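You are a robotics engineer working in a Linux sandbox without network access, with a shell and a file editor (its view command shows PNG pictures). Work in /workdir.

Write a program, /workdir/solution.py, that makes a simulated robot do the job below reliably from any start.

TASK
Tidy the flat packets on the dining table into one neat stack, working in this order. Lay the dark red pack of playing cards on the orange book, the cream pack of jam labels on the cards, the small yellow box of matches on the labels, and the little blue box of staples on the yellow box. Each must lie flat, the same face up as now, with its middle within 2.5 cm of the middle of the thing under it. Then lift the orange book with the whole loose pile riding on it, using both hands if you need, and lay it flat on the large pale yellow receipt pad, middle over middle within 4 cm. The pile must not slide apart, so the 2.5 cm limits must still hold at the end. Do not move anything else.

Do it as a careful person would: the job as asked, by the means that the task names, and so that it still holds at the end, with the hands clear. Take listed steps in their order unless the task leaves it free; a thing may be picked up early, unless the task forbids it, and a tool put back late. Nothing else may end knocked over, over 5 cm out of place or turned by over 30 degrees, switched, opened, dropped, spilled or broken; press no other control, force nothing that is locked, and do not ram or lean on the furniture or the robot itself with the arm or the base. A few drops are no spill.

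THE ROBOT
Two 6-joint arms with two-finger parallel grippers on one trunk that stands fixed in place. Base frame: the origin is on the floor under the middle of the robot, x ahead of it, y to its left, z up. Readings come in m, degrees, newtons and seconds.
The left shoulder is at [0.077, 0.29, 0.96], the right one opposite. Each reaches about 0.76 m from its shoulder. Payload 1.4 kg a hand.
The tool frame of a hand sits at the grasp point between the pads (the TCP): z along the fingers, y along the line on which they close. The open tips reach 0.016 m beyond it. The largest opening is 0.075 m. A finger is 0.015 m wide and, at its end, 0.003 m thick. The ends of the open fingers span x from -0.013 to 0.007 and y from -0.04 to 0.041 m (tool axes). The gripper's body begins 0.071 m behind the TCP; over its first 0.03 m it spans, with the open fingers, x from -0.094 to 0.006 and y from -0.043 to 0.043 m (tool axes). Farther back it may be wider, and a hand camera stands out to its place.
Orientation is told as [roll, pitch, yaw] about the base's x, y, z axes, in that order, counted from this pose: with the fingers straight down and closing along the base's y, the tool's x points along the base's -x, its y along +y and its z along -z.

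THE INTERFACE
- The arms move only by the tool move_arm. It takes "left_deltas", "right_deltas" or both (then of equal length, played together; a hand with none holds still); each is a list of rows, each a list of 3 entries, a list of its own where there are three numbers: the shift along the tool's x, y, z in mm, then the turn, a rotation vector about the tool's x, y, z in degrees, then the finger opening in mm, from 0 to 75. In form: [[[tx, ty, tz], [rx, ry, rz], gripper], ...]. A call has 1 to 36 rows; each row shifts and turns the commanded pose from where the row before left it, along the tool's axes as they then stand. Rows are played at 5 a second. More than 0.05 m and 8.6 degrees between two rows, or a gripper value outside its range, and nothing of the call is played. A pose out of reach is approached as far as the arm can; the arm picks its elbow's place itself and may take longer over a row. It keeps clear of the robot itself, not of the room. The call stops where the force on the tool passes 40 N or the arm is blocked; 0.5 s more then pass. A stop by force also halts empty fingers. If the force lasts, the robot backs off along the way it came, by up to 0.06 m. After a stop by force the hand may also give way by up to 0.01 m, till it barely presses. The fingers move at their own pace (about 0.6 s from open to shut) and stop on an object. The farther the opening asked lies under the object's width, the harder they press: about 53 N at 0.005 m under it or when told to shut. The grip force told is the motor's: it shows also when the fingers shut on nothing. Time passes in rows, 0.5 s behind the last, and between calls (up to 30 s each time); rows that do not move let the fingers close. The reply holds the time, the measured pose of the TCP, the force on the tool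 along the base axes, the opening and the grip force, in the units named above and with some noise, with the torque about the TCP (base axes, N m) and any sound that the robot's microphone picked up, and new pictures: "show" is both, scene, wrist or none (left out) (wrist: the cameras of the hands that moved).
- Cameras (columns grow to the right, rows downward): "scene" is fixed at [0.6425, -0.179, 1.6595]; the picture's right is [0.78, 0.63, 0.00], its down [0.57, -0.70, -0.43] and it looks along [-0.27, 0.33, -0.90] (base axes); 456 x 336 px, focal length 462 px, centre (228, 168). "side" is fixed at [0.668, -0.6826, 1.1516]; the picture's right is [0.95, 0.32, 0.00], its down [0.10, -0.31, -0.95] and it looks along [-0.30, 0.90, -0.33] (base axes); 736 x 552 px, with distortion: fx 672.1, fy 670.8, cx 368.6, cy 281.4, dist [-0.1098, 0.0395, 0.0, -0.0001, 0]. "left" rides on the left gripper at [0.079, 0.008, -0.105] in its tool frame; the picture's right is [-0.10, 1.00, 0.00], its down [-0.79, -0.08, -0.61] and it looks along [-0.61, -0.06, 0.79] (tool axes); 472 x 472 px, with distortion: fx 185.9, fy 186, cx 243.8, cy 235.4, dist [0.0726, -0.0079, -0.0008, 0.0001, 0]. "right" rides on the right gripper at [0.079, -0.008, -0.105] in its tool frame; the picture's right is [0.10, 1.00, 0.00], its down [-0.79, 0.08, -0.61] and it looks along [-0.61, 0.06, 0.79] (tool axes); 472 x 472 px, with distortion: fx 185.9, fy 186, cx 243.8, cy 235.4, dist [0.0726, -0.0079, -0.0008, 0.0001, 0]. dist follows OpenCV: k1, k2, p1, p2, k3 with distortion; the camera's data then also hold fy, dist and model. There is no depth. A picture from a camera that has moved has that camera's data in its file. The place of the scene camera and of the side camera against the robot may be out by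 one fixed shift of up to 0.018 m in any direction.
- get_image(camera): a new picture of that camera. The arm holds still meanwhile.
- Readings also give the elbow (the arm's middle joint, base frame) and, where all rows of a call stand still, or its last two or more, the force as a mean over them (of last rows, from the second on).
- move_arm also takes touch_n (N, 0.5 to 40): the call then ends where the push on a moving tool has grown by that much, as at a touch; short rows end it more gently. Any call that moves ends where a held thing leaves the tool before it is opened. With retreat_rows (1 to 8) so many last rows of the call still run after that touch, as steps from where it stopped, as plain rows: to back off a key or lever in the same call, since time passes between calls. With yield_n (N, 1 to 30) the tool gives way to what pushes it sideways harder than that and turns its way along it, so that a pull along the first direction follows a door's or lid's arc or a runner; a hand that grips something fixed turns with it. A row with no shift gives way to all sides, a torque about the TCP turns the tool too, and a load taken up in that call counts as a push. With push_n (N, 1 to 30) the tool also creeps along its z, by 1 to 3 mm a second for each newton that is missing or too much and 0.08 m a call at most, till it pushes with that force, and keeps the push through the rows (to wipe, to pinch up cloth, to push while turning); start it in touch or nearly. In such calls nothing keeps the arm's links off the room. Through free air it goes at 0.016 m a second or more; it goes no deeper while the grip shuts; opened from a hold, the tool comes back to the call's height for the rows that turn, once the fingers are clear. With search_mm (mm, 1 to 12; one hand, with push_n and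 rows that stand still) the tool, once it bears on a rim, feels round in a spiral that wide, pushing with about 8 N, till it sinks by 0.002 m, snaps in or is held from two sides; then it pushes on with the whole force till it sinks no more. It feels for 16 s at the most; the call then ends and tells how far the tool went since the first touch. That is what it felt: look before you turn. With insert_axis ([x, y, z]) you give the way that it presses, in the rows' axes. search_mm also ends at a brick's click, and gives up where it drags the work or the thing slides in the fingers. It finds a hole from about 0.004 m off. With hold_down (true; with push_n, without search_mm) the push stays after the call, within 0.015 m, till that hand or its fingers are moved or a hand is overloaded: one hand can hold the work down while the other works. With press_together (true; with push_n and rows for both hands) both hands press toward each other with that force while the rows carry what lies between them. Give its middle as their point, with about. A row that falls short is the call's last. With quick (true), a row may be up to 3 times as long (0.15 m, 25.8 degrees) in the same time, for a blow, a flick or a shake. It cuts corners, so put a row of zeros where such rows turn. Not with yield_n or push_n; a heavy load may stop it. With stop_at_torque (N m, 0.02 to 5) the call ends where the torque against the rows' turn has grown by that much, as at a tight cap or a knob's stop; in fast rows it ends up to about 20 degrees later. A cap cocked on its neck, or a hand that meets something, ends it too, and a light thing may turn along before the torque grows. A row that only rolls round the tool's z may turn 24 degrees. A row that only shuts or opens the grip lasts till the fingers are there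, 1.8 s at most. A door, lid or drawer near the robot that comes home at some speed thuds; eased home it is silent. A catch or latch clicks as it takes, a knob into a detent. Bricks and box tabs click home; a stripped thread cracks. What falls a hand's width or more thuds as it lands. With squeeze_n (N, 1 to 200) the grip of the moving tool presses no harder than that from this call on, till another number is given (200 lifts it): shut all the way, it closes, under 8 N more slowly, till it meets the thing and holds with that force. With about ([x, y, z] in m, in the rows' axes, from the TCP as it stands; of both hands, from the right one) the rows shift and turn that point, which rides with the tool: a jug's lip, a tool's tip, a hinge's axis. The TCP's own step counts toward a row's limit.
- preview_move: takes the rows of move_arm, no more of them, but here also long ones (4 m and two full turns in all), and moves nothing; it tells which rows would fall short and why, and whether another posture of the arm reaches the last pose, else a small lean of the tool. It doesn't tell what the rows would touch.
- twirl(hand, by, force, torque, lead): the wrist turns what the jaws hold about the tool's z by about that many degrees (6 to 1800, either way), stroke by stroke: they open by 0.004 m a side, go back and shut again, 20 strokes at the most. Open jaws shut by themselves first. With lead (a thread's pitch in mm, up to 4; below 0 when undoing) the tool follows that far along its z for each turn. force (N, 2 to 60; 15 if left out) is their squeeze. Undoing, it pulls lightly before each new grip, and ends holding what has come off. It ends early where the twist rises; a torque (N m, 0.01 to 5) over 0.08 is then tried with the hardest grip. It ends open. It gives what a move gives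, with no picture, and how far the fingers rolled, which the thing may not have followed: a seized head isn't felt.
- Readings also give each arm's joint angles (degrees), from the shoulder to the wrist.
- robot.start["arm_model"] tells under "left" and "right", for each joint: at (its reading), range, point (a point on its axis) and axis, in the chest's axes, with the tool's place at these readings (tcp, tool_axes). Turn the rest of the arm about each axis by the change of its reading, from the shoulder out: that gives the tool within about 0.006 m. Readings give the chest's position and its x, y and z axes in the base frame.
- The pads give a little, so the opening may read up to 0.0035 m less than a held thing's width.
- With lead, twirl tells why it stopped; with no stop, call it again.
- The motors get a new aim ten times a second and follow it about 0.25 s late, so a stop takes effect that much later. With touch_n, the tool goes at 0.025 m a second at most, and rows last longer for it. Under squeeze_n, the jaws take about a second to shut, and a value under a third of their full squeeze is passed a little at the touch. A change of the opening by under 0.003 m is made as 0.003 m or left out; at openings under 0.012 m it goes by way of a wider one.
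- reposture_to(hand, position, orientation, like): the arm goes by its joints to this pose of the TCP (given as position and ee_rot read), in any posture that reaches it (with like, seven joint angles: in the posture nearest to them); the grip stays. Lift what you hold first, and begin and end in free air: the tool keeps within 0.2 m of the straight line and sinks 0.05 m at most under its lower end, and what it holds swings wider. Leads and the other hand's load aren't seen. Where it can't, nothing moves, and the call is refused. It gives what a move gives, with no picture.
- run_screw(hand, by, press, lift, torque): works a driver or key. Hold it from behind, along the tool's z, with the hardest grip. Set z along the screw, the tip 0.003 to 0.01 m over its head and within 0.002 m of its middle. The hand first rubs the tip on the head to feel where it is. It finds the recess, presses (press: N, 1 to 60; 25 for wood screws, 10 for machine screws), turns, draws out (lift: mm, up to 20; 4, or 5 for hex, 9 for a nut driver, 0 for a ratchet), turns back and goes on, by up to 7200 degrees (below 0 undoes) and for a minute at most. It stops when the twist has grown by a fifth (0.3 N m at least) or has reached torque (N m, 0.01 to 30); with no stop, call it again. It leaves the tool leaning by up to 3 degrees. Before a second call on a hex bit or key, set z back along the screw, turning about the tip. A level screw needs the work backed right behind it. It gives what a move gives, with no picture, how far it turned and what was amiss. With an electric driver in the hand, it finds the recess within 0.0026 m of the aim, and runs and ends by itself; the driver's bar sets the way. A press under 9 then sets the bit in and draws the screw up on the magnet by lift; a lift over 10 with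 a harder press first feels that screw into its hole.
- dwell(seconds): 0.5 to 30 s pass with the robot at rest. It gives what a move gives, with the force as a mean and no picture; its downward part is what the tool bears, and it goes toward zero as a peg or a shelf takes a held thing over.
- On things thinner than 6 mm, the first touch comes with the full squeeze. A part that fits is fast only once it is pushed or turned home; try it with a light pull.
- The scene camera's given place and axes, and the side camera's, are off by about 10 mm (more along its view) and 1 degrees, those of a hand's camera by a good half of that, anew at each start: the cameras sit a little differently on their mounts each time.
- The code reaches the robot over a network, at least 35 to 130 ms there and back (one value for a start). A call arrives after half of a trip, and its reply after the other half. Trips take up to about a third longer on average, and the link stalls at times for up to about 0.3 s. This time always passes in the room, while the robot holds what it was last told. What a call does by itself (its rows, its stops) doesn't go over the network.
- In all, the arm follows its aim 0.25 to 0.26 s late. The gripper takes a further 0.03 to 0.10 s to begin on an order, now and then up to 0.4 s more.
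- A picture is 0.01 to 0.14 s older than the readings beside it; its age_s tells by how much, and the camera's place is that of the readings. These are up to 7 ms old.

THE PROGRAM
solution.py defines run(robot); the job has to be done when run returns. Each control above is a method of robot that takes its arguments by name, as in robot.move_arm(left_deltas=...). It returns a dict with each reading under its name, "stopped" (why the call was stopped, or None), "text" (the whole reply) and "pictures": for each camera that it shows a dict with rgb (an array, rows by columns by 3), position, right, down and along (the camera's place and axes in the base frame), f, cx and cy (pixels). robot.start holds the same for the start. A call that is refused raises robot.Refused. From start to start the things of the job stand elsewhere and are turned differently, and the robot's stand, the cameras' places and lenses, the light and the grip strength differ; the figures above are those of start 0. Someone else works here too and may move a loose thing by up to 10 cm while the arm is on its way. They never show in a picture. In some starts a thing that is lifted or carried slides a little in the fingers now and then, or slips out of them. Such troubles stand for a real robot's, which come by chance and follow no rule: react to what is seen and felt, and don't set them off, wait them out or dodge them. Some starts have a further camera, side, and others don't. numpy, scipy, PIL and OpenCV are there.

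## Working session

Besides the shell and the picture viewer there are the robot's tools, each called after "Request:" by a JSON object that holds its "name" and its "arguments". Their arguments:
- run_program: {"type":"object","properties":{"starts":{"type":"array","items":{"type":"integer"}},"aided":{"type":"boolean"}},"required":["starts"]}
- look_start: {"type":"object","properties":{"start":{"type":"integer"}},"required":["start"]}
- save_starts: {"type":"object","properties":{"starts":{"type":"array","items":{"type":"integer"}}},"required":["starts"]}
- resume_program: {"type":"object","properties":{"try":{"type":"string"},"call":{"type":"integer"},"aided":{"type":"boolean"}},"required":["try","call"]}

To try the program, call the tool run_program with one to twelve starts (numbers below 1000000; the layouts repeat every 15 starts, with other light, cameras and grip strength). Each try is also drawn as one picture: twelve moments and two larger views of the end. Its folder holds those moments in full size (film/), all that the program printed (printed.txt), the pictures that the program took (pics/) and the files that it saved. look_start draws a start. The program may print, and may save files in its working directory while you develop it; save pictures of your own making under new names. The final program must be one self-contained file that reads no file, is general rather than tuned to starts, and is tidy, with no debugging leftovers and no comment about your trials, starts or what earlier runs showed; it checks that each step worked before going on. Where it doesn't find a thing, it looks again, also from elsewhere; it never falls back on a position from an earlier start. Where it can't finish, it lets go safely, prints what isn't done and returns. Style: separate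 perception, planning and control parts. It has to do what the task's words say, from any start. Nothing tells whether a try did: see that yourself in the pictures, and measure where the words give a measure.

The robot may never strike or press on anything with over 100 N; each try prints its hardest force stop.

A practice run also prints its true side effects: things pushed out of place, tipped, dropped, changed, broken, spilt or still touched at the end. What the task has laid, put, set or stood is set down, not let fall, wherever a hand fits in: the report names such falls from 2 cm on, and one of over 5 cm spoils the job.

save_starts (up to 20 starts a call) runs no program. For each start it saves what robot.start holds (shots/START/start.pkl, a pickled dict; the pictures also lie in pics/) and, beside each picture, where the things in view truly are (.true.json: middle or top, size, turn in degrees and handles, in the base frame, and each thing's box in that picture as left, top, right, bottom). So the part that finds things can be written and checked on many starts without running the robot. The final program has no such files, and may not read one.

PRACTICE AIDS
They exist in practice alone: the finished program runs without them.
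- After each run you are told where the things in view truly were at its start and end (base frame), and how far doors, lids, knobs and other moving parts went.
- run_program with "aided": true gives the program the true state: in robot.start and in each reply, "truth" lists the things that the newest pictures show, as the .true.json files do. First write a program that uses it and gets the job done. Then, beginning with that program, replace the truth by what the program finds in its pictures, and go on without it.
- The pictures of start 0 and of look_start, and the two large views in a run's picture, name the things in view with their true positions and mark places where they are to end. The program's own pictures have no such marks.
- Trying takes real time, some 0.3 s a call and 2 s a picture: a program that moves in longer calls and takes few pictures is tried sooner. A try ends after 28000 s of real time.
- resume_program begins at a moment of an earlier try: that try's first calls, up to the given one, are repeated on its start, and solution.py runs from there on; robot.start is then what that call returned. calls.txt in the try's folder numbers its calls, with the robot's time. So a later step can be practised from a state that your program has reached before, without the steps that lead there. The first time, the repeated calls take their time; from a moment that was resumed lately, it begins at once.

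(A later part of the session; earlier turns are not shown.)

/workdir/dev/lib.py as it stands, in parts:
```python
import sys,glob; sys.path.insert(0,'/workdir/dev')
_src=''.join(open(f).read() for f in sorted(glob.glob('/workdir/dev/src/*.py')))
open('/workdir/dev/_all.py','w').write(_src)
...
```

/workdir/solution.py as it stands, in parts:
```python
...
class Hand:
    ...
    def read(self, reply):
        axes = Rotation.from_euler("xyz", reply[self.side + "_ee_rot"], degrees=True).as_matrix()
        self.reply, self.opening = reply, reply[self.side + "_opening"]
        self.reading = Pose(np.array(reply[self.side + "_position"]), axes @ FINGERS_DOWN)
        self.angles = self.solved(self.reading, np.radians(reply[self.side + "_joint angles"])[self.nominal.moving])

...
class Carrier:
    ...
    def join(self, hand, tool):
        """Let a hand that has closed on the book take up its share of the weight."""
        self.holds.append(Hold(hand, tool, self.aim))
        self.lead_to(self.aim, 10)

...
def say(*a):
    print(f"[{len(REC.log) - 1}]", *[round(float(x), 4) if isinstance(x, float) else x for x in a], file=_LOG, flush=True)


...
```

```bash
cd /workdir/dev; cat src/d_plan.py
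```

```text
HOVER = 0.085
TIP_CORNER = np.array([0.007, 0.0, 0.016])
LEANS = np.radians([0, 10, 20, 25, 30, 35, 40, 44])
PLAYS = np.array([0.0035, 0.0055, 0.0075, 0.0100])  # between a finger and the thing it passes
RELAY_COST = 1.5
BOOK_WEIGHT = 12.0
BOOK_OPENING = BOOK.thickness + 0.016
CARRY_CLEARANCE = 0.040  # between the book and the pad, which the left hand has to pass over
BOOK_OFFSET = 0.026  # the most by which the book's middle is laid beside the pad's, to make room for the fingers
BOOK_BITES = {"left": (-0.068, 0.051, 0.0), "right": (-0.061, -0.046, 0.0)}  # the fingertips in the book's frame
BOOK_HEADINGS = {"left": np.radians(np.arange(-62, -46, 3)), "right": np.radians(np.arange(60, 76, 1.5))}
TIPPING = np.radians([2.5, 9.5, 0.0])  # raises the book's near left corner for a finger, too little for the pile to slide
PULLS = (0.006, 0.012, 0.018, 0.024, 0.030)


def leaning(heading, lean):
    """Tool axes with the fingers pointing down, tipped by `lean` toward `heading`."""
    return yawed(heading) @ turn([0, -lean, 0]) @ FINGERS_DOWN


def sideways(heading):
    """Tool axes with the fingers level, one above the other, and the camera on the robot's side of them."""
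    sign = math.copysign(1, heading)
    return np.column_stack([sign * bearing(heading + math.pi / 2), sign * UP, bearing(heading)])


def shortfall(value, comfortable, least):
    """A cost that is 0 from the comfortable value up, 4 at the least one and endless below that."""
    return np.where(value < least, np.inf, 4 * np.square(np.maximum(comfortable - value, 0) / (comfortable - least)))


def tip_height(thing):
    """How far the fingertips stay above the underside of a packet that they hold."""
    return 0.3 * thing.thickness if thing.thickness > 0.01 else 0.0005


def underside(thing):
    """Points round the underside of a thing."""
    rim = [[a, b, -1] for a in np.linspace(-1, 1, 4) for b in np.linspace(-1, 1, 3) if max(abs(a), abs(b)) == 1]
    return np.array(rim) * thing.half


@dataclass(frozen=True, eq=False)
class Grasp:
    """A way to hold a thing; `tool` is the tool's pose in the thing's frame."""
    side: str
    thing: Thing
    tool: Pose
    width: float


def packet_grasps(thing):
    for side, quarter, lean in itertools.product(SIDES, range(4), LEANS):
        width = thing.size[1 - quarter % 2]
        if width + 2 * PLAYS[2] < FULL_OPENING + 1e-6:
            axes = leaning(quarter * math.pi / 2, lean)
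            position = axes @ [0.0, 0.0, -0.012]
            position[2] = tip_height(thing) - thing.half[2] - axes[2] @ TIP_CORNER
            yield Grasp(side, thing, Pose(position, axes), width)


def book_grasps(side):
    for axes in map(sideways, BOOK_HEADINGS[side]):
        yield Grasp(side, BOOK, Pose(BOOK_BITES[side] - axes @ TIP_CORNER, axes), BOOK.thickness)


def tipped_up(book, pull):
    """The book turned up about its far edge, which stays on the lower book and is drawn nearer by `pull`."""
    pivot, axes = np.array([BOOK.half[0], BOOK_BITES["right"][1], -BOOK.half[2]]), book.R @ turn(TIPPING)
    return Pose(book.apply(pivot - [pull, 0.0, 0.0]) - axes @ pivot, axes)


@dataclass
class BookPlan:
    """The right hand tips the book up by its overhang, the left one joins in, and both lift and carry it."""
    right: Grasp
    left: Grasp
    tipped: Pose
    lifted: Pose
    above: Pose

    @property
    def raised(self):
        """Straight over the tipped book, and only as level as the wrists allow so near to the trunk."""
        return Pose(np.array([*self.tipped.p[:2], self.lifted.p[2]]), self.tipped.toward(self.lifted, 0.6).R)


class Planner:
    """Chooses grasps, places and routes that the arms reach with room to spare."""

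    def __init__(self, scene, arms):
        self.scene, self.arms = scene, arms

    def gaps(self, positions, axes, balls, without=(), above=0.0):
        centres = positions[:, None] + balls[:, :3] @ axes.swapaxes(1, 2)
        return self.scene.distances(centres, without, above) - balls[:, 3]

    def plays(self, grasp, positions, axes, floor):
        """For tool poses: the best play for each of the two fingers, and the margin that is left."""
        plays = PLAYS[grasp.width + 2 * PLAYS < FULL_OPENING + 1e-6]
        gaps = np.array([self.gaps(positions, axes, finger_balls(grasp.width + 2 * play), [grasp.thing], floor + 0.002)
                         .reshape(len(positions), 2, -1).min(2) for play in plays])
        margins = np.minimum(gaps, plays[:, None, None])
        return plays[margins.argmax(0)], margins.max(0).min(1)

    def approach(self, grasp):
        """The tool's pose and the opening with which to go round a packet where it now lies."""
        goal = self.scene.poses[grasp.thing] * grasp.tool
        plays = self.plays(grasp, goal.p[None], goal.R[None], self.scene.bottom(grasp.thing))[0][0]
        return goal.shifted(goal.R[:, 1] * (plays[0] - plays[1]) / 2), grasp.width + plays.sum()

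    def costs(self, grasp, places):
        """The cost of taking or leaving a packet at each of the places (x, y, z, yaw), all at one height."""
        chain, frames = self.arms[grasp.side], yawed(places[:, 3])
        positions, axes = places[:, :3] + frames @ grasp.tool.p, frames @ grasp.tool.R
        costs = shortfall(self.gaps(positions, axes, HAND_BALLS, [grasp.thing]).min(1), 0.02, 0.0)
        costs += shortfall(self.plays(grasp, positions, axes, places[0, 2] - grasp.thing.half[2])[1], 0.0075, -0.005)
        costs += 0.3 * (1 - grasp.tool.R[2, 2] ** 2)
        angles = np.tile(chain.rest, (len(places), 1))
        for rise in (0.0, 0.05):
            if (left := np.isfinite(costs)).any():
                angles[left], miss, askew = chain.solve(positions[left] + rise * UP, axes[left], angles[left], rounds=16)
                room = np.where((miss < 0.001) & (askew < rad(0.5)), chain.room(angles[left]), 0.0)
                costs[left] += shortfall(room, rad(14), rad(1)) / 2
        return costs

    def cost_here(self, grasp):
        pose = self.scene.poses[grasp.thing]
        return float(self.costs(grasp, np.array([[*pose.p, pose.yaw]]))[0])

    def onto(self, grasp, base):
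        """The cost of laying a packet on its base, squarely if possible, and its pose there."""
        if base is None:
            return 0.0, None
        under, turns = self.scene.poses[base], np.radians(np.arange(0, 360, 15))
        centre = [*under.p[:2], self.scene.top(base) + grasp.thing.half[2]]
        costs = self.costs(grasp, np.c_[np.tile(centre, (len(turns), 1)), under.yaw + turns]) + 2 * abs(np.sin(turns))
        return float(costs.min()), lying(centre, under.yaw + turns[costs.argmin()])

    def relay_places(self, thing, base):
        """Free places on the table from which a packet can go on to its base, with their costs."""
        low, high = self.scene.table
        grid = np.meshgrid(np.arange(low[0], 0.6, 0.015), np.arange(low[1], high[1], 0.02),
                           TABLE_Z + thing.half[2], np.radians(np.arange(0, 180, 15)))
        places = np.stack(grid, -1).reshape(-1, 4)
        rims = places[:, None, :3] + underside(thing) @ yawed(places[:, 3]).swapaxes(1, 2)
        costs = shortfall(self.scene.distances(rims, [thing], TABLE_Z + 0.002).min(1), 0.03, 0.008)
        for taken in self.scene.blocked:
            costs[np.linalg.norm(places[:, :2] - taken[:2], axis=1) < 0.08] = np.inf
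        keep = np.isfinite(costs) & ((rims[..., :2] > low) & (rims[..., :2] < high)).all((1, 2))
        places, costs = places[keep], costs[keep]
        if base is not None and len(places):
            onward = sorted(((self.onto(g, base)[0], g) for g in packet_grasps(thing)), key=lambda item: item[0])
            costs += np.min([cost + self.costs(grasp, places) for cost, grasp in onward[:6]], 0)
        best = np.argsort(costs)[:400]
        return places[best], costs[best] + RELAY_COST

    def aside(self, grasp, relays, start):
        """The cost of the best relay place for this grasp, and the packet's pose there."""
        places, costs = relays
        if not len(places):
            return np.inf, None
        costs = costs + self.costs(grasp, places) + np.linalg.norm(places[:, :2] - start[:2], axis=1)
        best = places[costs.argmin()]
        return float(costs.min()), lying(best[:3], best[3])

    def choose_grasp(self, thing, base):
        """The best grasp for bringing a packet to its base, by way of the table if need be; no base clears it away."""
        usable = sorted(((self.cost_here(g), g) for g in packet_grasps(thing)), key=lambda item: item[0])
        usable = [(cost, grasp) for cost, grasp in usable if np.isfinite(cost)]
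        if not usable:
            raise Setback(f"no hand can take the {thing.name} where it lies")
        totals = np.array([cost + self.onto(grasp, base)[0] if base else np.inf for cost, grasp in usable])
        if totals.min() > usable[0][0] + RELAY_COST:
            relays = self.relay_places(thing, base)
            for k, (cost, grasp) in enumerate(usable):
                if cost + RELAY_COST < totals.min():
                    totals[k] = min(totals[k], cost + self.aside(grasp, relays, self.scene.poses[thing].p)[0])
        if not np.isfinite(totals.min()):
            raise Setback(f"there is nowhere to bring the {thing.name}")
        return usable[totals.argmin()][1]

    def choose_place(self, grasp, base, start):
        """Where to lay a held packet: its pose, and its base or None for the table."""
        cost, pose = self.onto(grasp, base) if base else (np.inf, None)
        if cost > RELAY_COST:
            relay_cost, relay_pose = self.aside(grasp, self.relay_places(grasp.thing, base), start)
            if relay_cost < cost:
                return relay_pose, None
        if not np.isfinite(cost):
            raise Setback(f"there is nowhere to lay the {grasp.thing.name}")
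        return pose, base

    def book_room(self, grasp, poses, weight):
        """The least distance of the commanded joints from their limits while a hand holds the book at the poses."""
        chain, tools = self.arms[grasp.side], [pose * grasp.tool for pose in poses]
        angles, miss, _ = chain.solve(np.array([tool.p for tool in tools]), np.array([tool.R for tool in tools]),
                                      np.radians([0, 65, 95, -75, 30, 90]), chain.low - rad(20), chain.high + rad(20))
        return float((chain.room(angles - chain.sag(angles, weight, grasp.tool.inverse().p)) - 10 * miss).min())

    def book_place(self, tools, yaw):
        """The book's pose on the pad, as near its middle as leaves the lower fingers free; and a cost."""
        steps = np.arange(-BOOK_OFFSET, BOOK_OFFSET + 0.001, 0.002)
        offsets, level = np.stack(np.meshgrid(steps, steps, [0.0]), -1).reshape(-1, 3), yawed(yaw)
        offsets = offsets[np.linalg.norm(offsets, axis=1) <= BOOK_OFFSET + 1e-6]
        centres = np.array([*self.scene.poses[PAD].p[:2], self.scene.top(PAD) + BOOK.half[2]]) + offsets
        costs, fingers = np.linalg.norm(offsets, axis=1), finger_balls(BOOK.thickness)
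        for tool in tools:
            hands = centres + level @ tool.p, np.tile(level @ tool.R, (len(centres), 1, 1))
            beside_pad = self.gaps(*hands, fingers, [t for t in THINGS if t is not PAD]).min(1)
            over_rest = self.gaps(*hands, fingers, [*PILE, PAD]).min(1)
            costs += 3 * np.maximum(0.015 - beside_pad, 0) + 5 * np.maximum(0.003 - over_rest, 0)
        return Pose(centres[costs.argmin()], level), float(costs.min())

    def join_cost(self, left, right, book):
        """What it costs in clearance from the pad's support and in the joints' room to hold the tipped book with both hands."""
        hand, others = book * left.tool, [t for t in THINGS if t not in (PAD, CREAM_BOOK)]
        fingers, body = (self.gaps(hand.p[None], hand.R[None], balls, others).min()
                         for balls in (finger_balls(BOOK_OPENING), HAND_BALLS))
        rooms = [self.book_room(grasp, [book], BOOK_WEIGHT / 2) for grasp in (left, right)]
        return 20 * (max(0.0, 0.016 - fingers) + max(0.0, 0.024 - body)) - 0.5 * np.minimum(rooms, rad(8)).sum()

    def joining_grasp(self, plan, book):
        """The left hand's grasp on the book as it has truly been tipped up; near the planned one if there is room."""
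        return min(book_grasps("left"),
                   key=lambda left: self.join_cost(left, plan.right, book) + 2 * left.tool.angle_to(plan.left.tool))

    def book_plan(self):
        start, height = self.scene.poses[BOOK], self.scene.top(PAD) + CARRY_CLEARANCE + BOOK.half[2]
        lifted, tips = Pose(np.array([start.p[0] + 0.02, start.p[1], height]), start.R), [tipped_up(start, p) for p in PULLS]
        right = max(book_grasps("right"), key=lambda grasp: self.book_room(grasp, [start, tips[2], lifted], BOOK_WEIGHT / 2))
        options = []
        for left in book_grasps("left"):
            join_cost, tipped = min(((self.join_cost(left, right, tip), tip) for tip in tips), key=lambda item: item[0])
            for yaw in np.radians([-7, -5, -3, 0, 5]):
                place, cost = self.book_place([right.tool, left.tool], yaw)
                above = place.shifted(CARRY_CLEARANCE * UP)
                path = [lifted.toward(above, part) for part in np.linspace(0, 1, 5)] + [place]
                rooms = [self.book_room(grasp, path, BOOK_WEIGHT / 2) for grasp in (left, right)]
                options.append((np.minimum(rooms, rad(8)).sum() - 3 * cost - join_cost, min(rooms),
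                                BookPlan(right, left, tipped, lifted, above)))
        _, least, plan = max(options, key=lambda item: item[0])
        say("book plan", "rooms", math.degrees(least), [round(math.degrees(self.book_room(g, [plan.tipped], 6))) for g in (plan.right, plan.left)], "pull", plan.tipped.p - start.p, "headings", [round(math.degrees(math.atan2(g.tool.R[1, 2], g.tool.R[0, 2]))) for g in (plan.right, plan.left)], "yaw", math.degrees(plan.above.yaw), "offset", plan.above.p - self.scene.poses[PAD].p)
        if least < rad(-20):
            raise Setback("the hands cannot carry the book from where it lies")
        return plan

    def route(self, side, angles, goal, opening, held=None):
        """Three legs of postures to a goal: up, across on the lowest clear level, and down."""
        chain = self.arms[side]
        start, balls = chain.pose(angles), np.vstack([finger_balls(opening), HAND_BALLS])
        if held:
            rim = held.tool.inverse().apply(underside(held.thing))
            balls = np.vstack([balls, np.c_[rim, np.zeros(len(rim))]])
        end = chain.solve(goal.p[None], goal.R[None])[0][0]
        best = (-np.inf, None)
        for rise in np.arange(0.0, 0.2, 0.015):
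            level = min(start.p[2], goal.p[2]) + rise
            tops = np.array([[*pose.p[:2], max(level, pose.p[2])] for pose in (start, goal)])
            corners = [angles, *chain.solve(tops, np.array([start.R, goal.R]), np.array([angles, end]))[0], end]
            legs = [np.linspace(a, b, 2 + int(abs(b - a).max() / rad(3))) for a, b in zip(corners, corners[1:])]
            links, radii = chain.link_balls(legs[1])
            gap = min(self.gaps(*chain.forward(legs[1])[:2], balls).min(), (self.scene.distances(links) - radii).min())
            best = max(best, (gap - 0.02 * rise, legs), key=lambda item: item[0])
            if gap > 0.025:
                break
        return [leg[1:] for leg in best[1] if abs(leg[-1] - leg[0]).max() > rad(0.3)]
```

```bash
cd /workdir/dev; cat src/e_hand.py
```

```text
# ======================================================================================
# Control
# ======================================================================================

FEEL_STEP = 0.0025
ROWS_A_CALL = 36


def play(commands, **options):
    """One call of the robot: each hand's commanded pose runs through its list of poses, one a row."""
    robot, deltas = next(iter(commands)).robot, {}
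    for hand, poses in commands.items():
        steps = [a.inverse() * b for a, b in zip([hand.command, *poses], poses)]
        deltas[hand.side + "_deltas"] = [[(1000 * step.p).tolist(), np.degrees(turn_vector(step.R)).tolist(),
                                          1000 * hand.grip] for step in steps]
    try:
        reply = robot.move_arm(**deltas, **options)
    except robot.Refused as refusal:
        raise Setback(f"a move was refused: {refusal}") from None
    short = re.search(r"out of reach\D*(\d+)", reply["text"])
    for hand, poses in commands.items():
        hand.read(reply)
        if reply["stopped"]:
            hand.command = hand.reading
        else:
            hand.command = hand.within_reach(poses[:int(short[1])][-1]) if short else poses[-1]
    if reply["stopped"]:
        raise Setback(f"a move was {reply['stopped']}")
    return not short


def send(commands, step):
    """Lead each hand's commanded pose through its poses, at most `step` a row. Returns whether they got there."""
    rows = {hand: [hand.command] for hand in commands}
    for goals in zip(*commands.values()):
        legs = [(poses, poses[-1], goal) for poses, goal in zip(rows.values(), goals)]
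        count = max(math.ceil(max(np.linalg.norm(b.p - a.p) / step, a.angle_to(b) / rad(7), 1)) for _, a, b in legs)
        for poses, a, b in legs:
            poses += [a.toward(b, (k + 1) / count) for k in range(count)]
    return all(play({hand: poses[first:first + ROWS_A_CALL] for hand, poses in rows.items()})
               for first in range(1, len(next(iter(rows.values()))), ROWS_A_CALL))


class Hand:
    """One arm with its gripper and camera. `reading` and `command` are the robot's poses; all others are true ones."""

    def __init__(self, robot, side):
        self.robot, self.side = robot, side
        self.nominal = Chain(robot.start, side)
        self.calibration = Calibration(self.nominal)
        self.read(robot.start)
        self.command, self.grip = self.reading, FULL_OPENING
        self.view = View(robot.start["pictures"][side])
        self.mount = calibrate_mount(self.view, self.reading.inverse() * self.view.camera, self.opening)[0]
        self.orient(())

    def read(self, reply):
        axes = Rotation.from_euler("xyz", reply[self.side + "_ee_rot"], degrees=True).as_matrix()
        self.reply, self.opening = reply, reply[self.side + "_opening"]
        self.reading = Pose(np.array(reply[self.side + "_position"]), axes @ FINGERS_DOWN)
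        self.angles = self.solved(self.reading, np.radians(reply[self.side + "_joint angles"])[self.nominal.moving])

    def solved(self, reading, seed):
        low, high = self.nominal.limits
        return self.nominal.solve(reading.p[None], reading.R[None], seed, low - rad(5), high + rad(5))[0][0]

    def within_reach(self, command):
        return self.nominal.pose(np.clip(self.solved(command, self.angles), *self.nominal.limits))

    @property
    def chain(self):
        return self.calibration.chain

    @property
    def pose(self):
        return self.chain.pose(self.angles)

    @property
    def lead(self):
        """By how much the commanded joint angles are ahead of the measured ones."""
        return self.solved(self.command, self.angles) - self.angles

    def place_view(self, held=()):
        self.view.camera = self.pose * self.mount
        self.view.bodies = gripper_bodies(self.pose, self.opening) + list(held)

    def orient(self, held):
        """Learn how the hand is truly turned from its newest picture, and give that picture its camera's true pose."""
        self.place_view(held)
        camera_axes, doubt = squared_up(self.view, self.view.usable_without(self.view.bodies, 6))
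        seen = Pose(self.pose.p, camera_axes @ self.mount.R.T)
        if doubt < rad(0.5) and seen.angle_to(self.reading) < rad(12):
            self.calibration.learn(self.angles, axes=seen.R)
        self.place_view()

    def correct(self, by):
        """Learn that the hand is truly so much further on than was believed."""
        self.calibration.learn(self.angles, position=self.pose.p + by)
        self.view.camera, self.view.bodies = self.view.camera.shifted(by), [body + by for body in self.view.bodies]

    def look(self, held=()):
        play({self: [self.command]}, show="wrist")
        self.view = View(self.reply["pictures"][self.side])
        self.orient(held)
        return self.view

    def follow(self, postures):
        """Move through postures without feedback; the hand must not bear much weight."""
        if np.linalg.norm(self.command.p - self.reading.p) > 0.02 or self.command.angle_to(self.reading) > rad(3):
            self.command = self.reading
        return send({self: [self.nominal.pose(angles) for angles in postures]}, 0.03)

    def nudge(self, goal):
        """Shift the command by what the measured pose lacks of a near goal; small errors of turn are let be."""
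        pose, chain, lead = self.pose, self.chain, self.lead
        axes = turn(shrunk(turn_vector(goal.R @ pose.R.T), rad(0.6))) @ pose.R
        angles = chain.solve(goal.p[None], axes[None], self.angles, chain.low - lead, chain.high - lead)[0][0]
        send({self: [self.nominal.pose(angles + lead)]}, 0.008)

    def settle(self, goal, within=0.002, tries=4, stride=0.06):
        """Nudge the hand to a goal, along the straight line to it."""
        start = self.pose
        count = math.ceil(np.linalg.norm(goal.p - start.p) / stride)
        for k in range(1, count):
            self.nudge(start.toward(goal, k / count))
        for _ in range(tries):
            if np.linalg.norm(goal.p - self.pose.p) < within and goal.angle_to(self.pose) < rad(1.5):
                break
            self.nudge(goal)

    def feel(self, goal, way, early, late):
        """Creep along `way` toward `goal` until something stops the hand, at most `late` beyond it.

        Returns whether it was stopped. A stop more than `early` before the goal is a setback.
        """
        stalls = []
        for _ in range(40):
            gone = (self.pose.p - goal.p) @ way
            if gone >= late - 0.4 * FEEL_STEP:
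                break
            before, step = self.command, FEEL_STEP * (1.6 if gone < -early - 0.004 else 1.0)
            aside = goal.p + gone * way - self.pose.p
            self.nudge(Pose(self.pose.p + shrunk(aside, 0.0004) + step * way, goal.R))
            stalled = (self.pose.p - goal.p) @ way - gone < 0.3 * step
            stalls = stalls + [before] if stalled else []
            if len(stalls) >= (2 if gone > -early else 4):
                send({self: stalls[:1]}, 0.008)
                if gone <= -early:
                    raise Setback(f"the {self.side} hand met something {-1000 * gone:.0f} mm early")
                return True
        return False

    def set_grip(self, opening, squeeze=None):
        self.grip = float(np.clip(opening, 0.0, FULL_OPENING))
        play({self: [self.command]}, **({} if squeeze is None else {"squeeze_n": squeeze}))
        for _ in range(4):
            before = self.opening
            play({self: [self.command]})
            if abs(self.opening - before) < 0.0005:
                break

    def holds(self, width, within=0.006):
        return self.grip == 0.0 and abs(self.opening - width) < within


class Hold:
    """One hand's hold on the book. `tool` is its pose on the book, `handle` its pose on the carrier's aim."""

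    def __init__(self, hand, tool, aim):
        self.hand, self.chain, self.lead = hand, hand.chain, hand.lead
        self.tool, self.handle = tool, aim.inverse() * hand.pose
        self.load = (0.0, np.zeros(3))

    def commands(self, aims, load):
        """Commands that bring the book to the aims while the hand's load changes evenly to the given one."""
        chain, angles, commands = self.chain, self.hand.angles[None], []
        for k, aim in enumerate(aims):
            goal, part = aim * self.handle, (k + 1) / len(aims)
            for _ in range(2):
                lead = self.lead - (1 - part) * chain.sag(angles, *self.load) - part * chain.sag(angles, *load)
                angles = chain.solve(goal.p[None], goal.R[None], angles, chain.low - lead, chain.high - lead)[0]
            commands.append(self.hand.nominal.pose((angles + lead)[0]))
        self.load = load
        return commands


class Carrier:
    """Carries the book with one hand or both; their commands lead by what the soft joints give under its weight."""

    def __init__(self, pose):
        self.aim, self.holds = pose, []

    @property
    def pose(self):
        """The book's pose as the hands' readings tell it."""
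        poses = [hold.hand.pose * hold.tool.inverse() for hold in self.holds]
        return poses[0].toward(poses[-1], 0.5)

    @property
    def has_book(self):
        return any(hold.hand.holds(BOOK.thickness, 0.012) for hold in self.holds)

    def is_at(self, goal, within):
        return np.linalg.norm(goal.p - self.pose.p) < within and goal.angle_to(self.pose) < rad(2)

    def join(self, hand, tool):
        """Let a hand that has closed on the book take up its share of the weight."""
        self.holds.append(Hold(hand, tool, self.aim))
        self.lead_to(self.aim, 10)

    def saw(self, pose):
        for hold in self.holds:
            hold.tool = pose.inverse() * hold.hand.pose

    def load(self, hold):
        """The weight on a hand and where it hangs (tool axes). With one hand, the far edge bears a part."""
        x, y, _ = hold.tool.p
        share, centre = (0.5, [0.0, y, 0.0]) if len(self.holds) > 1 else (BOOK.half[0] / (BOOK.half[0] - x), [x, 0.02, 0.0])
        return share * BOOK_WEIGHT, hold.tool.inverse().apply(centre)

    def command(self, aim, rows):
        count = math.ceil(max(np.linalg.norm(aim.p - self.aim.p) / 0.006, aim.angle_to(self.aim) / rad(1), rows))
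        aims = [self.aim.toward(aim, (k + 1) / count) for k in range(count)]
        commands = {hold.hand: hold.commands(aims, self.load(hold)) for hold in self.holds}
        ends = {hand: poses[-1:] for hand, poses in commands.items()}
        if not any(send(attempt, 0.012) for attempt in (commands, ends, ends)):
            raise Setback("the arms fall short with the book")

    def lead_to(self, aim, rows=1):
        try:
            self.command(aim, rows)
        except Setback:
            if self.has_book:
                self.command(self.aim, 1)  # a stop takes the lead out of the commands
            raise
        self.aim = aim
        if not self.has_book:
            raise Setback("the book has left the fingers")

    def bring(self, goal, within=0.005, tries=1, stride=0.04):
        """Carry the book to a goal; after each stride the aim makes up for what the book lacks."""
        start = self.pose
        count = math.ceil(np.linalg.norm(goal.p - start.p) / stride)
        for target in [start.toward(goal, k / count) for k in range(1, count)] + [goal] * tries:
            if self.is_at(goal, within):
                break
            pose = self.pose
            swing = shrunk(turn_vector(target.R @ pose.R.T), rad(0.3))
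            self.lead_to(Pose(self.aim.p + target.p - pose.p, turn(0.7 * swing) @ self.aim.R))
            say("   carry", self.pose.p, np.degrees(turn_vector(self.pose.R)), "aim", self.aim.p, np.degrees(turn_vector(self.aim.R)), [(h.hand.opening, np.degrees(h.hand.angles).round().tolist()) for h in self.holds])

    def lower(self, place):
        """Sink in short steps until the book stops sinking. Returns whether it has come down to its place."""
        stalls = 0
        for _ in range(12):
            lacking = place.p - self.pose.p
            step = float(np.clip(0.002 - lacking[2], 0.004, 0.008))
            self.lead_to(self.aim.shifted(shrunk(lacking * [1, 1, 0], 0.002) * (not stalls) - step * UP))
            height = self.pose.p[2] - place.p[2]
            stalls = stalls + 1 if -lacking[2] - height < 0.3 * step else 0
            say("   lower", 1000 * (self.pose.p - place.p), np.degrees(turn_vector(self.pose.R)), "aim", self.aim.p)
            if height < -0.002 or stalls > max(height, 0.0) / 0.005:
                break
        return height < 0.006

    def slacken(self):
        """Take the lead out of the commands until the hands no longer sink: then they bear nothing."""
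        for _ in range(6):
            before = {hold.hand: hold.hand.reading for hold in self.holds}
            send({hand: [reading] for hand, reading in before.items()}, 0.003)
            if all(np.linalg.norm(hand.reading.p - reading.p) < 0.0015 for hand, reading in before.items()):
                break
```

```bash
cd /workdir/dev; sed -n 1,260p src/f_job.py
```

```text
PACKET_SQUEEZE, FULL_SQUEEZE = 15.0, 200.0
ON_ITS_BASE, ON_THE_PAD = 0.020, 0.039
LOW_HOVER = 0.042  # over the pile
MOST_SETBACKS, MOST_STEPS = 8, 60

# Where the hands look from, as (x, y, z, lean in degrees): a first round, and another if that one leaves doubt.
LOOKOUTS = ({"left": [(0.38, 0.30, 0.97, 5), (0.38, 0.10, 0.97, 5), (0.42, 0.12, 1.02, 35)],
             "right": [(0.38, -0.02, 0.97, 5), (0.40, -0.22, 0.97, 5), (0.40, -0.15, 1.02, 35)]},
            {"left": [(0.46, 0.38, 0.99, 15), (0.48, 0.20, 1.00, 15), (0.46, 0.04, 1.00, 20)],
             "right": [(0.48, -0.10, 1.00, 15), (0.46, -0.34, 0.99, 15), (0.34, -0.12, 0.97, 20)]})


def parking(side):
    sign = 1 if side == "left" else -1
    return Pose(np.array([0.27, sign * 0.47, 0.98]), leaning(sign * rad(20), rad(10)))


def if_possible():
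    """Context for an action that the job can do without."""
    return contextlib.suppress(Setback)


def persist(action, may_go_on, tries=3):
    """Repeat an action after a setback, as long as it may go on."""
    for left in reversed(range(tries)):
        try:
            return action()
        except Setback as setback:
            say("persist", setback)
            if not (left and may_go_on()):
                raise


def backed_off(tool, by):
    return tool.shifted(-by * tool.R[:, 2])


class Job:
    """Does one step at a time, each chosen from what is believed about the scene."""

    def __init__(self, robot):
        self.hands = {side: Hand(robot, side) for side in SIDES}
        self.scene = Scene()
        self.held = self.base = None
        self.ways_out, self.trusted = {}, {}
        self.unsure = True

    @property
    def planner(self):
        return Planner(self.scene, {side: hand.chain for side, hand in self.hands.items()})

    # ---- moving about ----

    def travel(self, hand, goal):
        for _ in range(3):
            legs = self.planner.route(hand.side, hand.angles, goal, hand.opening, self.held)
            if not legs or all(map(hand.follow, legs)) and flat_distance(hand.pose.p, hand.chain.pose(legs[-1][-1]).p) < 0.02:
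                return
        raise Setback(f"the {hand.side} hand does not get where it is sent")

    def park(self, hand):
        if flat_distance(hand.pose.p, parking(hand.side).p) > 0.03:
            self.travel(hand, parking(hand.side))

    def take_turn(self, side):
        """The hand that is to work next, with the other one out of its way."""
        self.park(self.hands[SIDES[1 - SIDES.index(side)]])
        return self.hands[side]

    def withdraw(self):
        """Bring hands that are among the things back into free air."""
        for hand, goals in list(self.ways_out.items()):
            for goal in goals:
                hand.settle(goal, 0.006, 2)
            del self.ways_out[hand]

    # ---- looking ----

    def trust_calibrations(self):
        self.trusted = {hand: copy.deepcopy(hand.calibration) for hand in self.hands.values()}

    def restore_calibrations(self):
        """Forget what the hands have learnt under load or in a step that went wrong."""
        for hand, calibration in self.trusted.items():
            hand.calibration = copy.deepcopy(calibration)

    def survey(self):
        """Find all things, looking from further places if the first round leaves doubt."""
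        scene, views, before = self.scene, [], dict(self.scene.poses)
        self.restore_calibrations()
        for lookouts in LOOKOUTS:
            for side in SIDES:
                hand = self.take_turn(side)
                hand.set_grip(FULL_OPENING)
                for *position, lean in lookouts[side]:
                    self.travel(hand, Pose(np.array(position), leaning(0.0, rad(lean))))
                    views.append(hand.look())
                    if seen := self.clear_sight(hand, BOOK, 0.85):
                        hand.correct(scene.poses[BOOK].p - seen.p)
            scene.poses = dict(before)
            merits = scene.locate_all(views)
            say("merits", *[f"{_SHORT[t]} {m:.2f}" for t, m in merits.items()])
            if min(merits[thing] for thing in (*PILE, PAD)) > SURE - 0.1:
                break
        believe(self.scene)
        if missing := [thing.name for thing in (*PILE, PAD) if thing not in scene.poses]:
            raise Setback("cannot find the " + ", the ".join(missing))
        if scene.table is None:
            corners = np.vstack([scene.corners(thing) for thing in scene.poses])[:, :2]
            scene.table = corners.min(0), corners.max(0)
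        self.unsure = False

    def sight(self, hand, thing, least=RECOGNISED):
        """A thing in the hand's newest picture, near where it is believed to be."""
        known, sighting = self.scene.poses[thing], self.scene.track(hand.view, thing, 0.022)
        note("sight", hand, thing, sighting)
        if sighting.merit(known) < least or abs(wrap(sighting.pose.yaw - known.yaw)) > rad(10):
            self.scene.refuted.append((thing, known))
            raise Setback(f"the {thing.name} is not where it was")
        return sighting.pose

    def gauge(self, hand, thing, least=RECOGNISED):
        """Learn where the hand truly is from where its camera sees a thing."""
        known, seen = self.scene.poses[thing], self.sight(hand, thing, least)
        say("  gauge", 1000 * (known.p - seen.p))
        hand.correct(known.p - seen.p)
        self.scene.poses[thing] = lying(known.p, seen.yaw)

    def measure(self, hand, thing):
        """Learn where a thing lies from where the hand's camera sees it."""
        self.scene.move(thing, hand.view.at_height(self.sight(hand, thing), self.scene.poses[thing].p[2]))

    def clear_sight(self, hand, thing, share):
        """A thing's pose, if the hand's newest picture clearly shows that share of it near where it is believed to be."""
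        known = self.scene.poses.get(thing)
        if not known or self.scene.finder(hand.view, thing, known.p[2]).share_seen(known) < share:
            return None
        sighting = self.scene.track(hand.view, thing, 0.015)
        note("glance", hand, thing, sighting)
        return sighting.pose if sighting.merit(known) > SURE - 0.1 else None

    def glance(self, hand, things):
        """Measure those of the things that the hand's newest picture shows clearly."""
        for thing in things:
            if seen := self.clear_sight(hand, thing, 0.6):
                self.scene.poses[thing] = hand.view.at_height(seen, self.scene.poses[thing].p[2])

    def look_holding(self, hand):
        """Take a picture, and see how the packet sits between the fingers."""
        grasp = self.held
        view = hand.look([(hand.pose * grasp.tool.inverse()).apply(CORNER_SIGNS * grasp.thing.half)])
        if not hand.holds(grasp.width):
            raise Setback(f"the {grasp.thing.name} has left the fingers")
        finder, expected = Finder(view, grasp.thing, view.bodies), hand.pose * grasp.tool.inverse()
        sighting = finder.refine(expected, 0.003, rad(2), 0.002, rad(2))
        if sighting.merit(expected) < SURE:
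            wider = finder.refine(expected, 0.008, rad(2), 0.005, rad(8))
            sighting = max(sighting, wider, key=lambda s: s.merit(expected))
        note("held", hand, grasp.thing, sighting)
        say("  in hand", 1000 * (sighting.pose.p - expected.p), math.degrees(sighting.pose.angle_to(expected)), hand.opening)
        if sighting.merit(expected) > RECOGNISED:
            self.held = replace(grasp, tool=sighting.pose.inverse() * hand.pose)
        hand.place_view([(hand.pose * self.held.tool.inverse()).apply(CORNER_SIGNS * grasp.thing.half)])

    # ---- the packets ----

    def close_on_packet(self, hand, grasp):
        """Close the fingers; if one of them catches on an edge under the packet, again from a little higher."""
        opening, low = hand.grip, hand.pose
        for rise in (0.0, 0.0015, 0.003, 0.0045):
            hand.settle(low.shifted(rise * UP), 0.0008, 3)
            hand.set_grip(0.0, PACKET_SQUEEZE)
            if hand.holds(grasp.width, 0.003):
                return
            missed = hand.opening < grasp.width
            hand.set_grip(opening)
            if missed:
                self.scene.refuted.append((grasp.thing, self.scene.poses[grasp.thing]))
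                break
        raise Setback(f"the fingers did not close on the {grasp.thing.name}")

    def pick(self, thing, base):
        scene, grasp = self.scene, self.planner.choose_grasp(thing, base)
        hand = self.take_turn(grasp.side)
        say("pick", thing.name, grasp.side, "lean", np.degrees(np.arccos(-grasp.tool.R[2, 2])).round(), "width", grasp.width)
        goal, opening = self.planner.approach(grasp)
        hand.set_grip(opening)
        self.travel(hand, goal.shifted(HOVER * UP))
        overlap = thing.thickness - tip_height(thing)
        for height in (overlap + 0.014, overlap + 0.008):
            hand.look()
            self.gauge(hand, thing)
            self.glance(hand, [t for t in PACKETS if t is not thing and t not in scene.riders(BOOK)])
            goal, opening = self.planner.approach(grasp)
            if abs(opening - hand.grip) > 0.001:
                hand.set_grip(opening)
            if flat_distance(hand.pose.p, goal.p) > 0.008:
                hand.settle(Pose(np.array([*goal.p[:2], hand.pose.p[2]]), goal.R), 0.005, 1)
            self.ways_out[hand] = [goal.shifted(HOVER * UP)]
            hand.settle(goal.shifted(height * UP))
        if any(thing in scene.riders(t) for t in PACKETS):
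            goal = goal.shifted(max(0.0, 0.0035 - tip_height(thing)) * UP)  # clear of the packet beneath
            late = 0.0
        else:
            late = 0.0 if tip_height(thing) > 0.002 else 0.003
        hand.feel(goal, -UP, overlap - 0.004, late)
        self.close_on_packet(hand, grasp)
        if scene.bottom(thing) > scene.top(BOOK) - 0.004:
            self.ways_out[hand] = [goal.shifted(LOW_HOVER * UP)]
        tool = scene.poses[thing].inverse() * hand.pose
        self.held = replace(grasp, tool=Pose(tool.p - grasp.tool.R[:, 1] * (tool.p @ grasp.tool.R[:, 1]), grasp.tool.R))
        scene.forget(thing)
        self.withdraw()

    def release(self, hand, place):
        """Open the fingers from the packet that has been lowered to its place, and leave it."""
        grasp, self.held = self.held, None
        centre = (hand.pose * grasp.tool.inverse()).p
        self.scene.poses[grasp.thing] = lying([*centre[:2], place.p[2]], place.yaw)
        self.ways_out[hand] = [hand.pose.shifted(0.065 * UP)]
        hand.set_grip(grasp.width + 2 * PLAYS[1])
        self.withdraw()

    def lay(self, base):
        """Lay the held packet on its base if that can be reached, else on a free part of the table."""
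        scene, hand, thing = self.scene, self.hands[self.held.side], self.held.thing
        place, base = self.planner.choose_place(self.held, base, hand.pose.p)
        say("lay", thing.name, "on", base and base.name, place.p, math.degrees(place.yaw))
        hover = (place * self.held.tool).shifted((LOW_HOVER if base else HOVER) * UP)
        self.travel(hand, hover)
        self.look_holding(hand)
        if base:
            self.gauge(hand, base)
        self.ways_out[hand] = [hover]
        hand.settle((place * self.held.tool).shifted(0.015 * UP))
        self.look_holding(hand)
        tips = self.held.tool.apply(TIP_CORNER)[2] + thing.half[2]
        scene.blocked.append(place.p)
        hand.feel(place * self.held.tool, -UP, 0.008, min(0.003, tips - 0.001))
        scene.blocked.pop()
        self.release(hand, place)
        hand.look()
        self.measure(hand, thing)

    def lay_anywhere(self):
        """Lower the held packet to whatever is straight under it."""
        hand, thing = self.hands[self.held.side], self.held.thing
        pose = hand.pose * self.held.tool.inverse()
        place = self.scene.resting(thing, pose)
        with if_possible():
            hand.feel(hand.pose.shifted(place.p - pose.p), -UP, 0.01, 0.003)
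        self.release(hand, place)

    def notice_loss(self):
        """Take note if the held packet has left the fingers."""
        if self.held and not self.hands[self.held.side].holds(self.held.width):
            self.scene.last_seen[self.held.thing] = self.hands[self.held.side].pose.p
            self.held, self.unsure = None, True
```

```bash
cd /workdir/dev; sed -n 260,500p src/f_job.py
```

```text
            self.held, self.unsure = None, True

    def next_packet(self):
        """The packet to move next and its base, which is None if it only has to get out of the way."""
        scene = self.scene
        for base, thing in zip(PILE, PACKETS):
            if not scene.lies_on(thing, base, ON_ITS_BASE):
                place = scene.poses[base]
                in_the_way = scene.riders(thing) + [t for t in scene.riders(base) if t is not thing
                                                    and flat_distance(scene.poses[t].p, place.p) < 0.11]
                return (max(in_the_way, key=scene.top), None) if in_the_way else (thing, base)
        return None

    # ---- the book ----

    def overlook(self):
        """Look down on the book and the pad together."""
        hand = self.take_turn("left")
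        hand.set_grip(FULL_OPENING)
        self.travel(hand, Pose(np.array([0.45, self.scene.poses[PAD].p[1] - 0.09, 1.03]), leaning(0.0, rad(35))))
        hand.look()
        return hand

    def look_at_book(self, hand, expected):
        """Take a picture from beside the book, with the pile left out of the room's edges."""
        self.scene.move(BOOK, expected)
        hand.look([self.scene.corners(thing) for thing in PILE])

    def see_book(self, hand, expected):
        """The pose of the book, which may be tilted, in the hand's newest picture; else the expected one."""
        finder = Finder(hand.view, BOOK_FROM_BESIDE, hand.view.bodies)
        sighting = max((finder.refine(expected, doubt, 5 * doubt, doubt, 6 * doubt) for doubt in (0.003, 0.005, 0.009)),
                       key=lambda s: s.quality + s.merit(expected))
        note("watch", hand, BOOK, sighting)
        say("  watch", 1000 * (sighting.pose.p - expected.p), np.degrees(turn_vector(sighting.pose.R)), "believed", np.degrees(turn_vector(expected.R)))
        self.scene.move(BOOK, sighting.pose if sighting.quality > 1.45 or sighting.merit(expected) > RECOGNISED else expected)
        return self.scene.poses[BOOK]

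    def watch_book(self, carrier, hand):
        """See from a hand's camera how the lifted book lies in the hands."""
        self.look_at_book(hand, carrier.pose)
        carrier.saw(self.see_book(hand, carrier.pose))

    def close_on_book(self, hand):
        hand.set_grip(0.0, FULL_SQUEEZE)
        if not hand.holds(BOOK.thickness, 0.003):
            hand.set_grip(BOOK_OPENING)
            raise Setback(f"the {hand.side} hand did not close on the book")

    def take_book(self, grasp):
        """Put the right hand's fingers round the overhang until the lower one meets the book underneath, and close."""
        scene, hand = self.scene, self.hands["right"]
        hand.set_grip(BOOK_OPENING)
        for height, move, least in ((0.05, self.travel, PLAUSIBLE), (0.002, Hand.settle, EDGE_ON)):
            goal = (scene.poses[BOOK] * grasp.tool).shifted(0.001 * UP)
            way = goal.R[:, 2]
            goal = Pose(goal.p, turn(rad(2) * goal.R[:, 0]) @ goal.R)
            before = goal.shifted(-0.052 * way)
            move(hand, before.shifted(height * UP))
            self.ways_out[hand] = [before.shifted(0.002 * UP), before.shifted(0.07 * UP)]
            hand.look()
            self.gauge(hand, BOOK, least)
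        hand.settle(goal.shifted(-0.041 * way))
        hand.feel(goal, way, 0.016, 0.003)
        self.close_on_book(hand)
        return hand, Pose(scene.poses[BOOK].inverse().apply(hand.pose.p) * [1, 1, 0], grasp.tool.R)

    def join_book(self, carrier, plan):
        """Tip the book up with the right hand, and close the left hand on its other edge."""
        hand = self.hands["left"]
        carrier.bring(carrier.aim.toward(plan.tipped, 0.6))
        for _ in range(3):
            carrier.bring(plan.tipped, 0.004)
            self.watch_book(carrier, hand)
            if carrier.is_at(plan.tipped, 0.004):
                break
        grasp = self.planner.joining_grasp(plan, carrier.pose)
        say("  join", math.degrees(math.atan2(grasp.tool.R[1, 2], grasp.tool.R[0, 2])), self.planner.join_cost(grasp, plan.right, carrier.pose))
        hand.settle(carrier.pose * backed_off(grasp.tool, 0.040), 0.003, 3, 0.020)
        self.watch_book(carrier, hand)
        goal = carrier.pose * grasp.tool
        hand.settle(backed_off(goal, 0.034), 0.002, 3)
        hand.feel(goal, goal.R[:, 2], 0.010, 0.0)
        self.close_on_book(hand)
        carrier.join(hand, carrier.pose.inverse() * hand.pose)

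    def lift_book(self, carrier, plan):
        """Raise the book with both hands, and level it."""
        carrier.bring(plan.tipped.toward(plan.raised, 0.35))
        self.watch_book(carrier, self.hands["left"])
        carrier.bring(plan.raised, 0.008, 2, 0.025)
        carrier.bring(plan.lifted)

    def carry_book(self, carrier, plan):
        """Bring the book over the pad with both hands and lower it, with the lower fingers beside the pad."""
        left, right = (self.hands[side] for side in SIDES)
        self.watch_book(carrier, right)
        carrier.bring(plan.above)
        self.watch_book(carrier, left)
        self.look_at_book(right, carrier.pose)
        right.place_view([self.scene.corners(BOOK)])
        with if_possible():
            self.gauge(right, PAD)
        right.view.bodies.pop()
        carrier.saw(self.see_book(right, carrier.pose))
        place, _ = self.planner.book_place([hold.tool for hold in carrier.holds], plan.above.yaw)
        say("book place", place.p - self.scene.poses[PAD].p, _, [h.tool.apply(TIP_CORNER) for h in carrier.holds])
        for retreat in (0.0, 0.007):
            place = place.shifted([-retreat, 0.0, 0.0])
            carrier.bring(place.shifted(0.020 * UP), 0.003, 2)
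            if carrier.lower(place):
                break
        self.watch_book(carrier, right)
        if flat_distance(carrier.pose.p, self.scene.poses[PAD].p) > ON_THE_PAD - 0.002:
            raise Setback("the book has come down beside the pad's middle")

    def let_go_of_book(self, carrier):
        """Draw the fingers out from the resting book, one hand after the other, until the picture shows them clear."""
        carrier.slacken()
        book = carrier.pose
        for hold in carrier.holds:
            hand = hold.hand
            hand.set_grip(BOOK.thickness + 0.012)
            way = hand.pose.R[:, 2] * [1, 1, 0]
            for sink in (0.002, 0.008, 0.008):
                bite = BOOK.half[1] - abs(book.inverse().apply(hand.pose.apply(TIP_CORNER))[1])
                say("  bite", hand.side, bite, hand.pose.p[2] - book.p[2])
                if bite < -0.015:
                    break
                clear = hand.pose.shifted(-way * (bite + 0.03) / abs(way @ book.R[:, 1]) - sink * UP)
                hand.settle(clear, 0.006, 3, 0.010)
                self.look_at_book(hand, book)
                book = self.see_book(hand, book)
            self.ways_out[hand] = [hand.pose.shifted(0.06 * UP - 0.005 * way)]
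        self.scene.move(BOOK, self.scene.resting(BOOK, book))

    def move_book(self):
        scene, left = self.scene, self.overlook()
        self.gauge(left, BOOK)
        self.measure(left, PAD)
        self.glance(left, [CREAM_BOOK, *PACKETS])
        believe(scene)
        if self.next_packet():
            return
        self.trust_calibrations()
        start, plan = scene.poses[BOOK], self.planner.book_plan()
        waiting = plan.tipped * backed_off(plan.left.tool, 0.065)
        left.set_grip(BOOK_OPENING)
        self.travel(left, waiting)
        left.look()
        self.ways_out[left] = [waiting, waiting.shifted(0.03 * UP)]
        carrier, first_hold = Carrier(start), self.take_book(plan.right)
        try:
            carrier.join(*first_hold)
            self.join_book(carrier, plan)
            for stage in (self.lift_book, self.carry_book):
                persist(lambda: stage(carrier, plan), lambda: carrier.has_book)
        except Setback:
            with if_possible():
                if len(carrier.holds) == 1:
                    left.settle(waiting, 0.006, 2)
                    carrier.bring(start.toward(plan.tipped, 0.2))
                carrier.lower(scene.resting(BOOK, carrier.pose))
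            raise
        finally:
            self.let_go_of_book(carrier)
        self.withdraw()
        self.check_book()

    def check_book(self):
        """See how the book and its pile have come to lie."""
        self.restore_calibrations()
        hand = self.overlook()
        self.measure(hand, BOOK)
        self.glance(hand, PACKETS[:-1])
        self.measure(hand, PACKETS[-1])
        believe(self.scene)

    # ---- the order of work ----

    def step(self):
        """Do the next thing that is needed. Returns whether there was one."""
        self.notice_loss()
        self.withdraw()
        if self.held:
            self.lay(None if self.unsure else self.base)
        elif self.unsure:
            self.survey()
        elif move := self.next_packet():
            self.base = move[1]
            self.pick(*move)
        elif self.scene.top(BOOK) < self.scene.top(PAD) + BOOK.half[2]:
            self.move_book()
        else:
            return False
        return True

    def wind_up(self):
        """Leave the hands empty and clear of everything."""
        with if_possible():
            self.withdraw()
        for lay in (lambda: self.lay(None), self.lay_anywhere):
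            self.notice_loss()
            if self.held:
                with if_possible():
                    lay()
        for hand in self.hands.values():
            with if_possible():
                self.park(hand)

    def report(self):
        goals = [(thing, base, ON_ITS_BASE) for base, thing in zip(PILE, PACKETS)] + [(BOOK, PAD, ON_THE_PAD)]
        undone = [f"the {thing.name} does not lie on the middle of the {base.name}"
                  for thing, base, within in goals if not self.scene.lies_on(thing, base, within)]
        if self.unsure:
            undone.append("the last state could not be confirmed")
        print("Not done: " + "; ".join(undone) + "." if undone else "Done: the book lies on the pad with its pile.")

    def carry_out(self):
        setbacks = 0
        for _ in range(MOST_STEPS):
            try:
                if not self.step():
                    break
                self.trust_calibrations()
            except Setback as setback:
                print(f"Setback: {setback}.")
                say(f"Setback: {setback}.")
                setbacks, self.unsure = setbacks + 1, True
                if setbacks > MOST_SETBACKS:
                    break
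        self.wind_up()
        self.report()


def run(robot):
    Job(robot).carry_out()
```

```bash
cd /workdir/dev; cat > final.py <<'EOF'
"""Builds the final solution.py from src/, without the logging."""
import ast, glob, re, collections
text = "\n\n\n".join(open(f).read().strip("\n") for f in sorted(glob.glob("/workdir/dev/src/*.py"))) + "\n"
text = text.replace("        except Setback as setback:\n            say(\"persist\", setback)\n", "        except Setback:\n")
text = "".join(l for l in text.splitlines(True) if not re.match(r"\s*(say|note|believe)\(", l))
tree = ast.parse(text)
open("/workdir/solution.py", "w").write(text)
words = collections.Counter(re.findall(r"[A-Za-z_]\w*", text))
for node in ast.walk(tree):
    if isinstance(node, (ast.FunctionDef, ast.ClassDef)) and words[node.name] < 2 and not node.name.startswith("__"):
        print("unused def", node.name)
    if isinstance(node, ast.FunctionDef):
        stores = {n.id for n in ast.walk(node) if isinstance(n, ast.Name) and isinstance(n.ctx, ast.Store)} | {a.arg for a in node.args.args}
        loads = {n.id for n in ast.walk(node) if isinstance(n, ast.Name) and isinstance(n.ctx, ast.Load)}
        for name in stores - loads - {"_", "self"}:
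            print("unused local", node.name, name)
    if isinstance(node, ast.Name) and isinstance(node.ctx, ast.Store) and words[node.id] < 2:
        print("unused name", node.id)
    if isinstance(node, ast.alias) and words[node.name] < 2:
        print("unused import", node.name)
attrs = [(n.attr, type(n.ctx)) for n in ast.walk(tree) if isinstance(n, ast.Attribute)]
print("stored only:", {a for a, c in attrs if c is ast.Store} - {a for a, c in attrs if c is ast.Load})
print("lines", text.count("\n"), "longest", sorted(map(len, text.splitlines()))[-8:])
print(re.findall(r".*(?:truth|trial|_SHORT|open\(|pickle|TODO).*", text))
EOF
python3 final.py; grep -n "\.fill\b\|\.seen\b\|\.support\b\|\.score\b" ../solution.py; awk 'length>120' ../solution.py | wc -l
```

```text
unused import numpy
unused def tilt
stored only: set()
lines 1854 longest [122, 122, 124, 125, 125, 126, 126, 128]
['    trials = turn(np.stack(np.meshgrid(steps, steps, steps), -1).reshape(-1, 3))', '    misses = abs(np.einsum("tij,nj->tni", trials, planes)).min(2)', '    fix = trials[(np.exp(-0.5 * (misses / rad(1.2)) ** 2) @ length).argmax()]', '            trials = np.vstack([mean, self.random.multivariate_normal(mean, spread, 300, method="eigh")])', '            score = self.measure(*posed(trials), float(blur))[0] - 0.004 * np.square(trials / sigma).sum(1)', '            elite = trials[np.argsort(-score)[:25]]']
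416:        return self.support + self.score
626:                weights = np.array([s.seen ** 2 / f.metres_per_pixel(pose.p) for f, s in pairs]) + 1e-9
10
```

```bash
cd /workdir; ls runs | tail -15; grep -n -B12 -A6 "Setback" runs/020_start5/log.txt | cut -c1-260 | head -60
```

```text
019_start6
019_start7
019_start9
020_start101
020_start102
020_start103
020_start104
020_start105
020_start106
020_start107
020_start108
020_start109
020_start110
020_start111
020_start5
39-[115]   sight r matches q 1.75 seen 1.00 [0.4   0.116 0.763] yaw 42 tilt 0.0 err [3.  4.1 2.7] truetilt 0
40-[115]   gauge [-1.688 -4.261 -2.687]
41-[118]   sight r matches q 1.81 seen 1.00 [0.399 0.112 0.76 ] yaw 42 tilt 0.0 err [2.  0.5 0.2] truetilt 0
42-[118]   gauge [-0.69  -0.667 -0.22 ]
43-[118]   glance r staples q 2.06 seen 0.62 [0.386 0.016 0.756] yaw 51 tilt 0.0 err [ 3.6 -2.  -1.5] truetilt 0
44-[129] lay box of matches on pack of jam labels [ 0.569 -0.039  0.86 ] 0.0243
45-[132]   held r matches q 1.96 seen 0.57 [ 0.57  -0.036  0.91 ] yaw -0 tilt 0.1 err [ 6.1 -4.8  0.6] truetilt 0
46-[132]   in hand [ 0.344 -0.289  0.661] 1.1108 0.049
47-[132]   sight r labels q 2.26 seen 1.00 [ 0.564 -0.044  0.847] yaw 165 tilt 0.0 err [-1.4 -3.4  1.1] truetilt 0
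48-[132]   gauge [ 5.133  5.774 -1.075]
49-[137]   held r matches q 1.84 seen 0.57 [ 0.568 -0.04   0.877] yaw -0 tilt 0.1 err [9.2 0.9 0. ] truetilt 0
50-[137]   in hand [-0.955  0.379  0.173] 0.5195 0.049
51:[144] Setback: the right hand met something 10 mm early.
52-[145] lay box of matches on None [ 0.561 -0.179  0.76 ] 15.0
53-[148]   held r matches q 1.88 seen 0.57 [ 0.561 -0.178  0.856] yaw 14 tilt 0.9 err [ 7.5 -2.2 -0.9] truetilt 1
54-[148]   in hand [ 0.485 -0.382  0.149] 0.3977 0.049
55-[151]   held r matches q 1.75 seen 0.57 [ 0.562 -0.18   0.776] yaw 15 tilt 0.1 err [ 7.9 -1.8 -1.3] truetilt 1
56-[151]   in hand [ 0.166  0.133 -0.34 ] 0.516 0.049
57-[164]   sight r matches q 2.19 seen 1.00 [ 0.561 -0.179  0.759] yaw 15 tilt 0.0 err [ 7.1 -0.3 -1.3] truetilt 0
```

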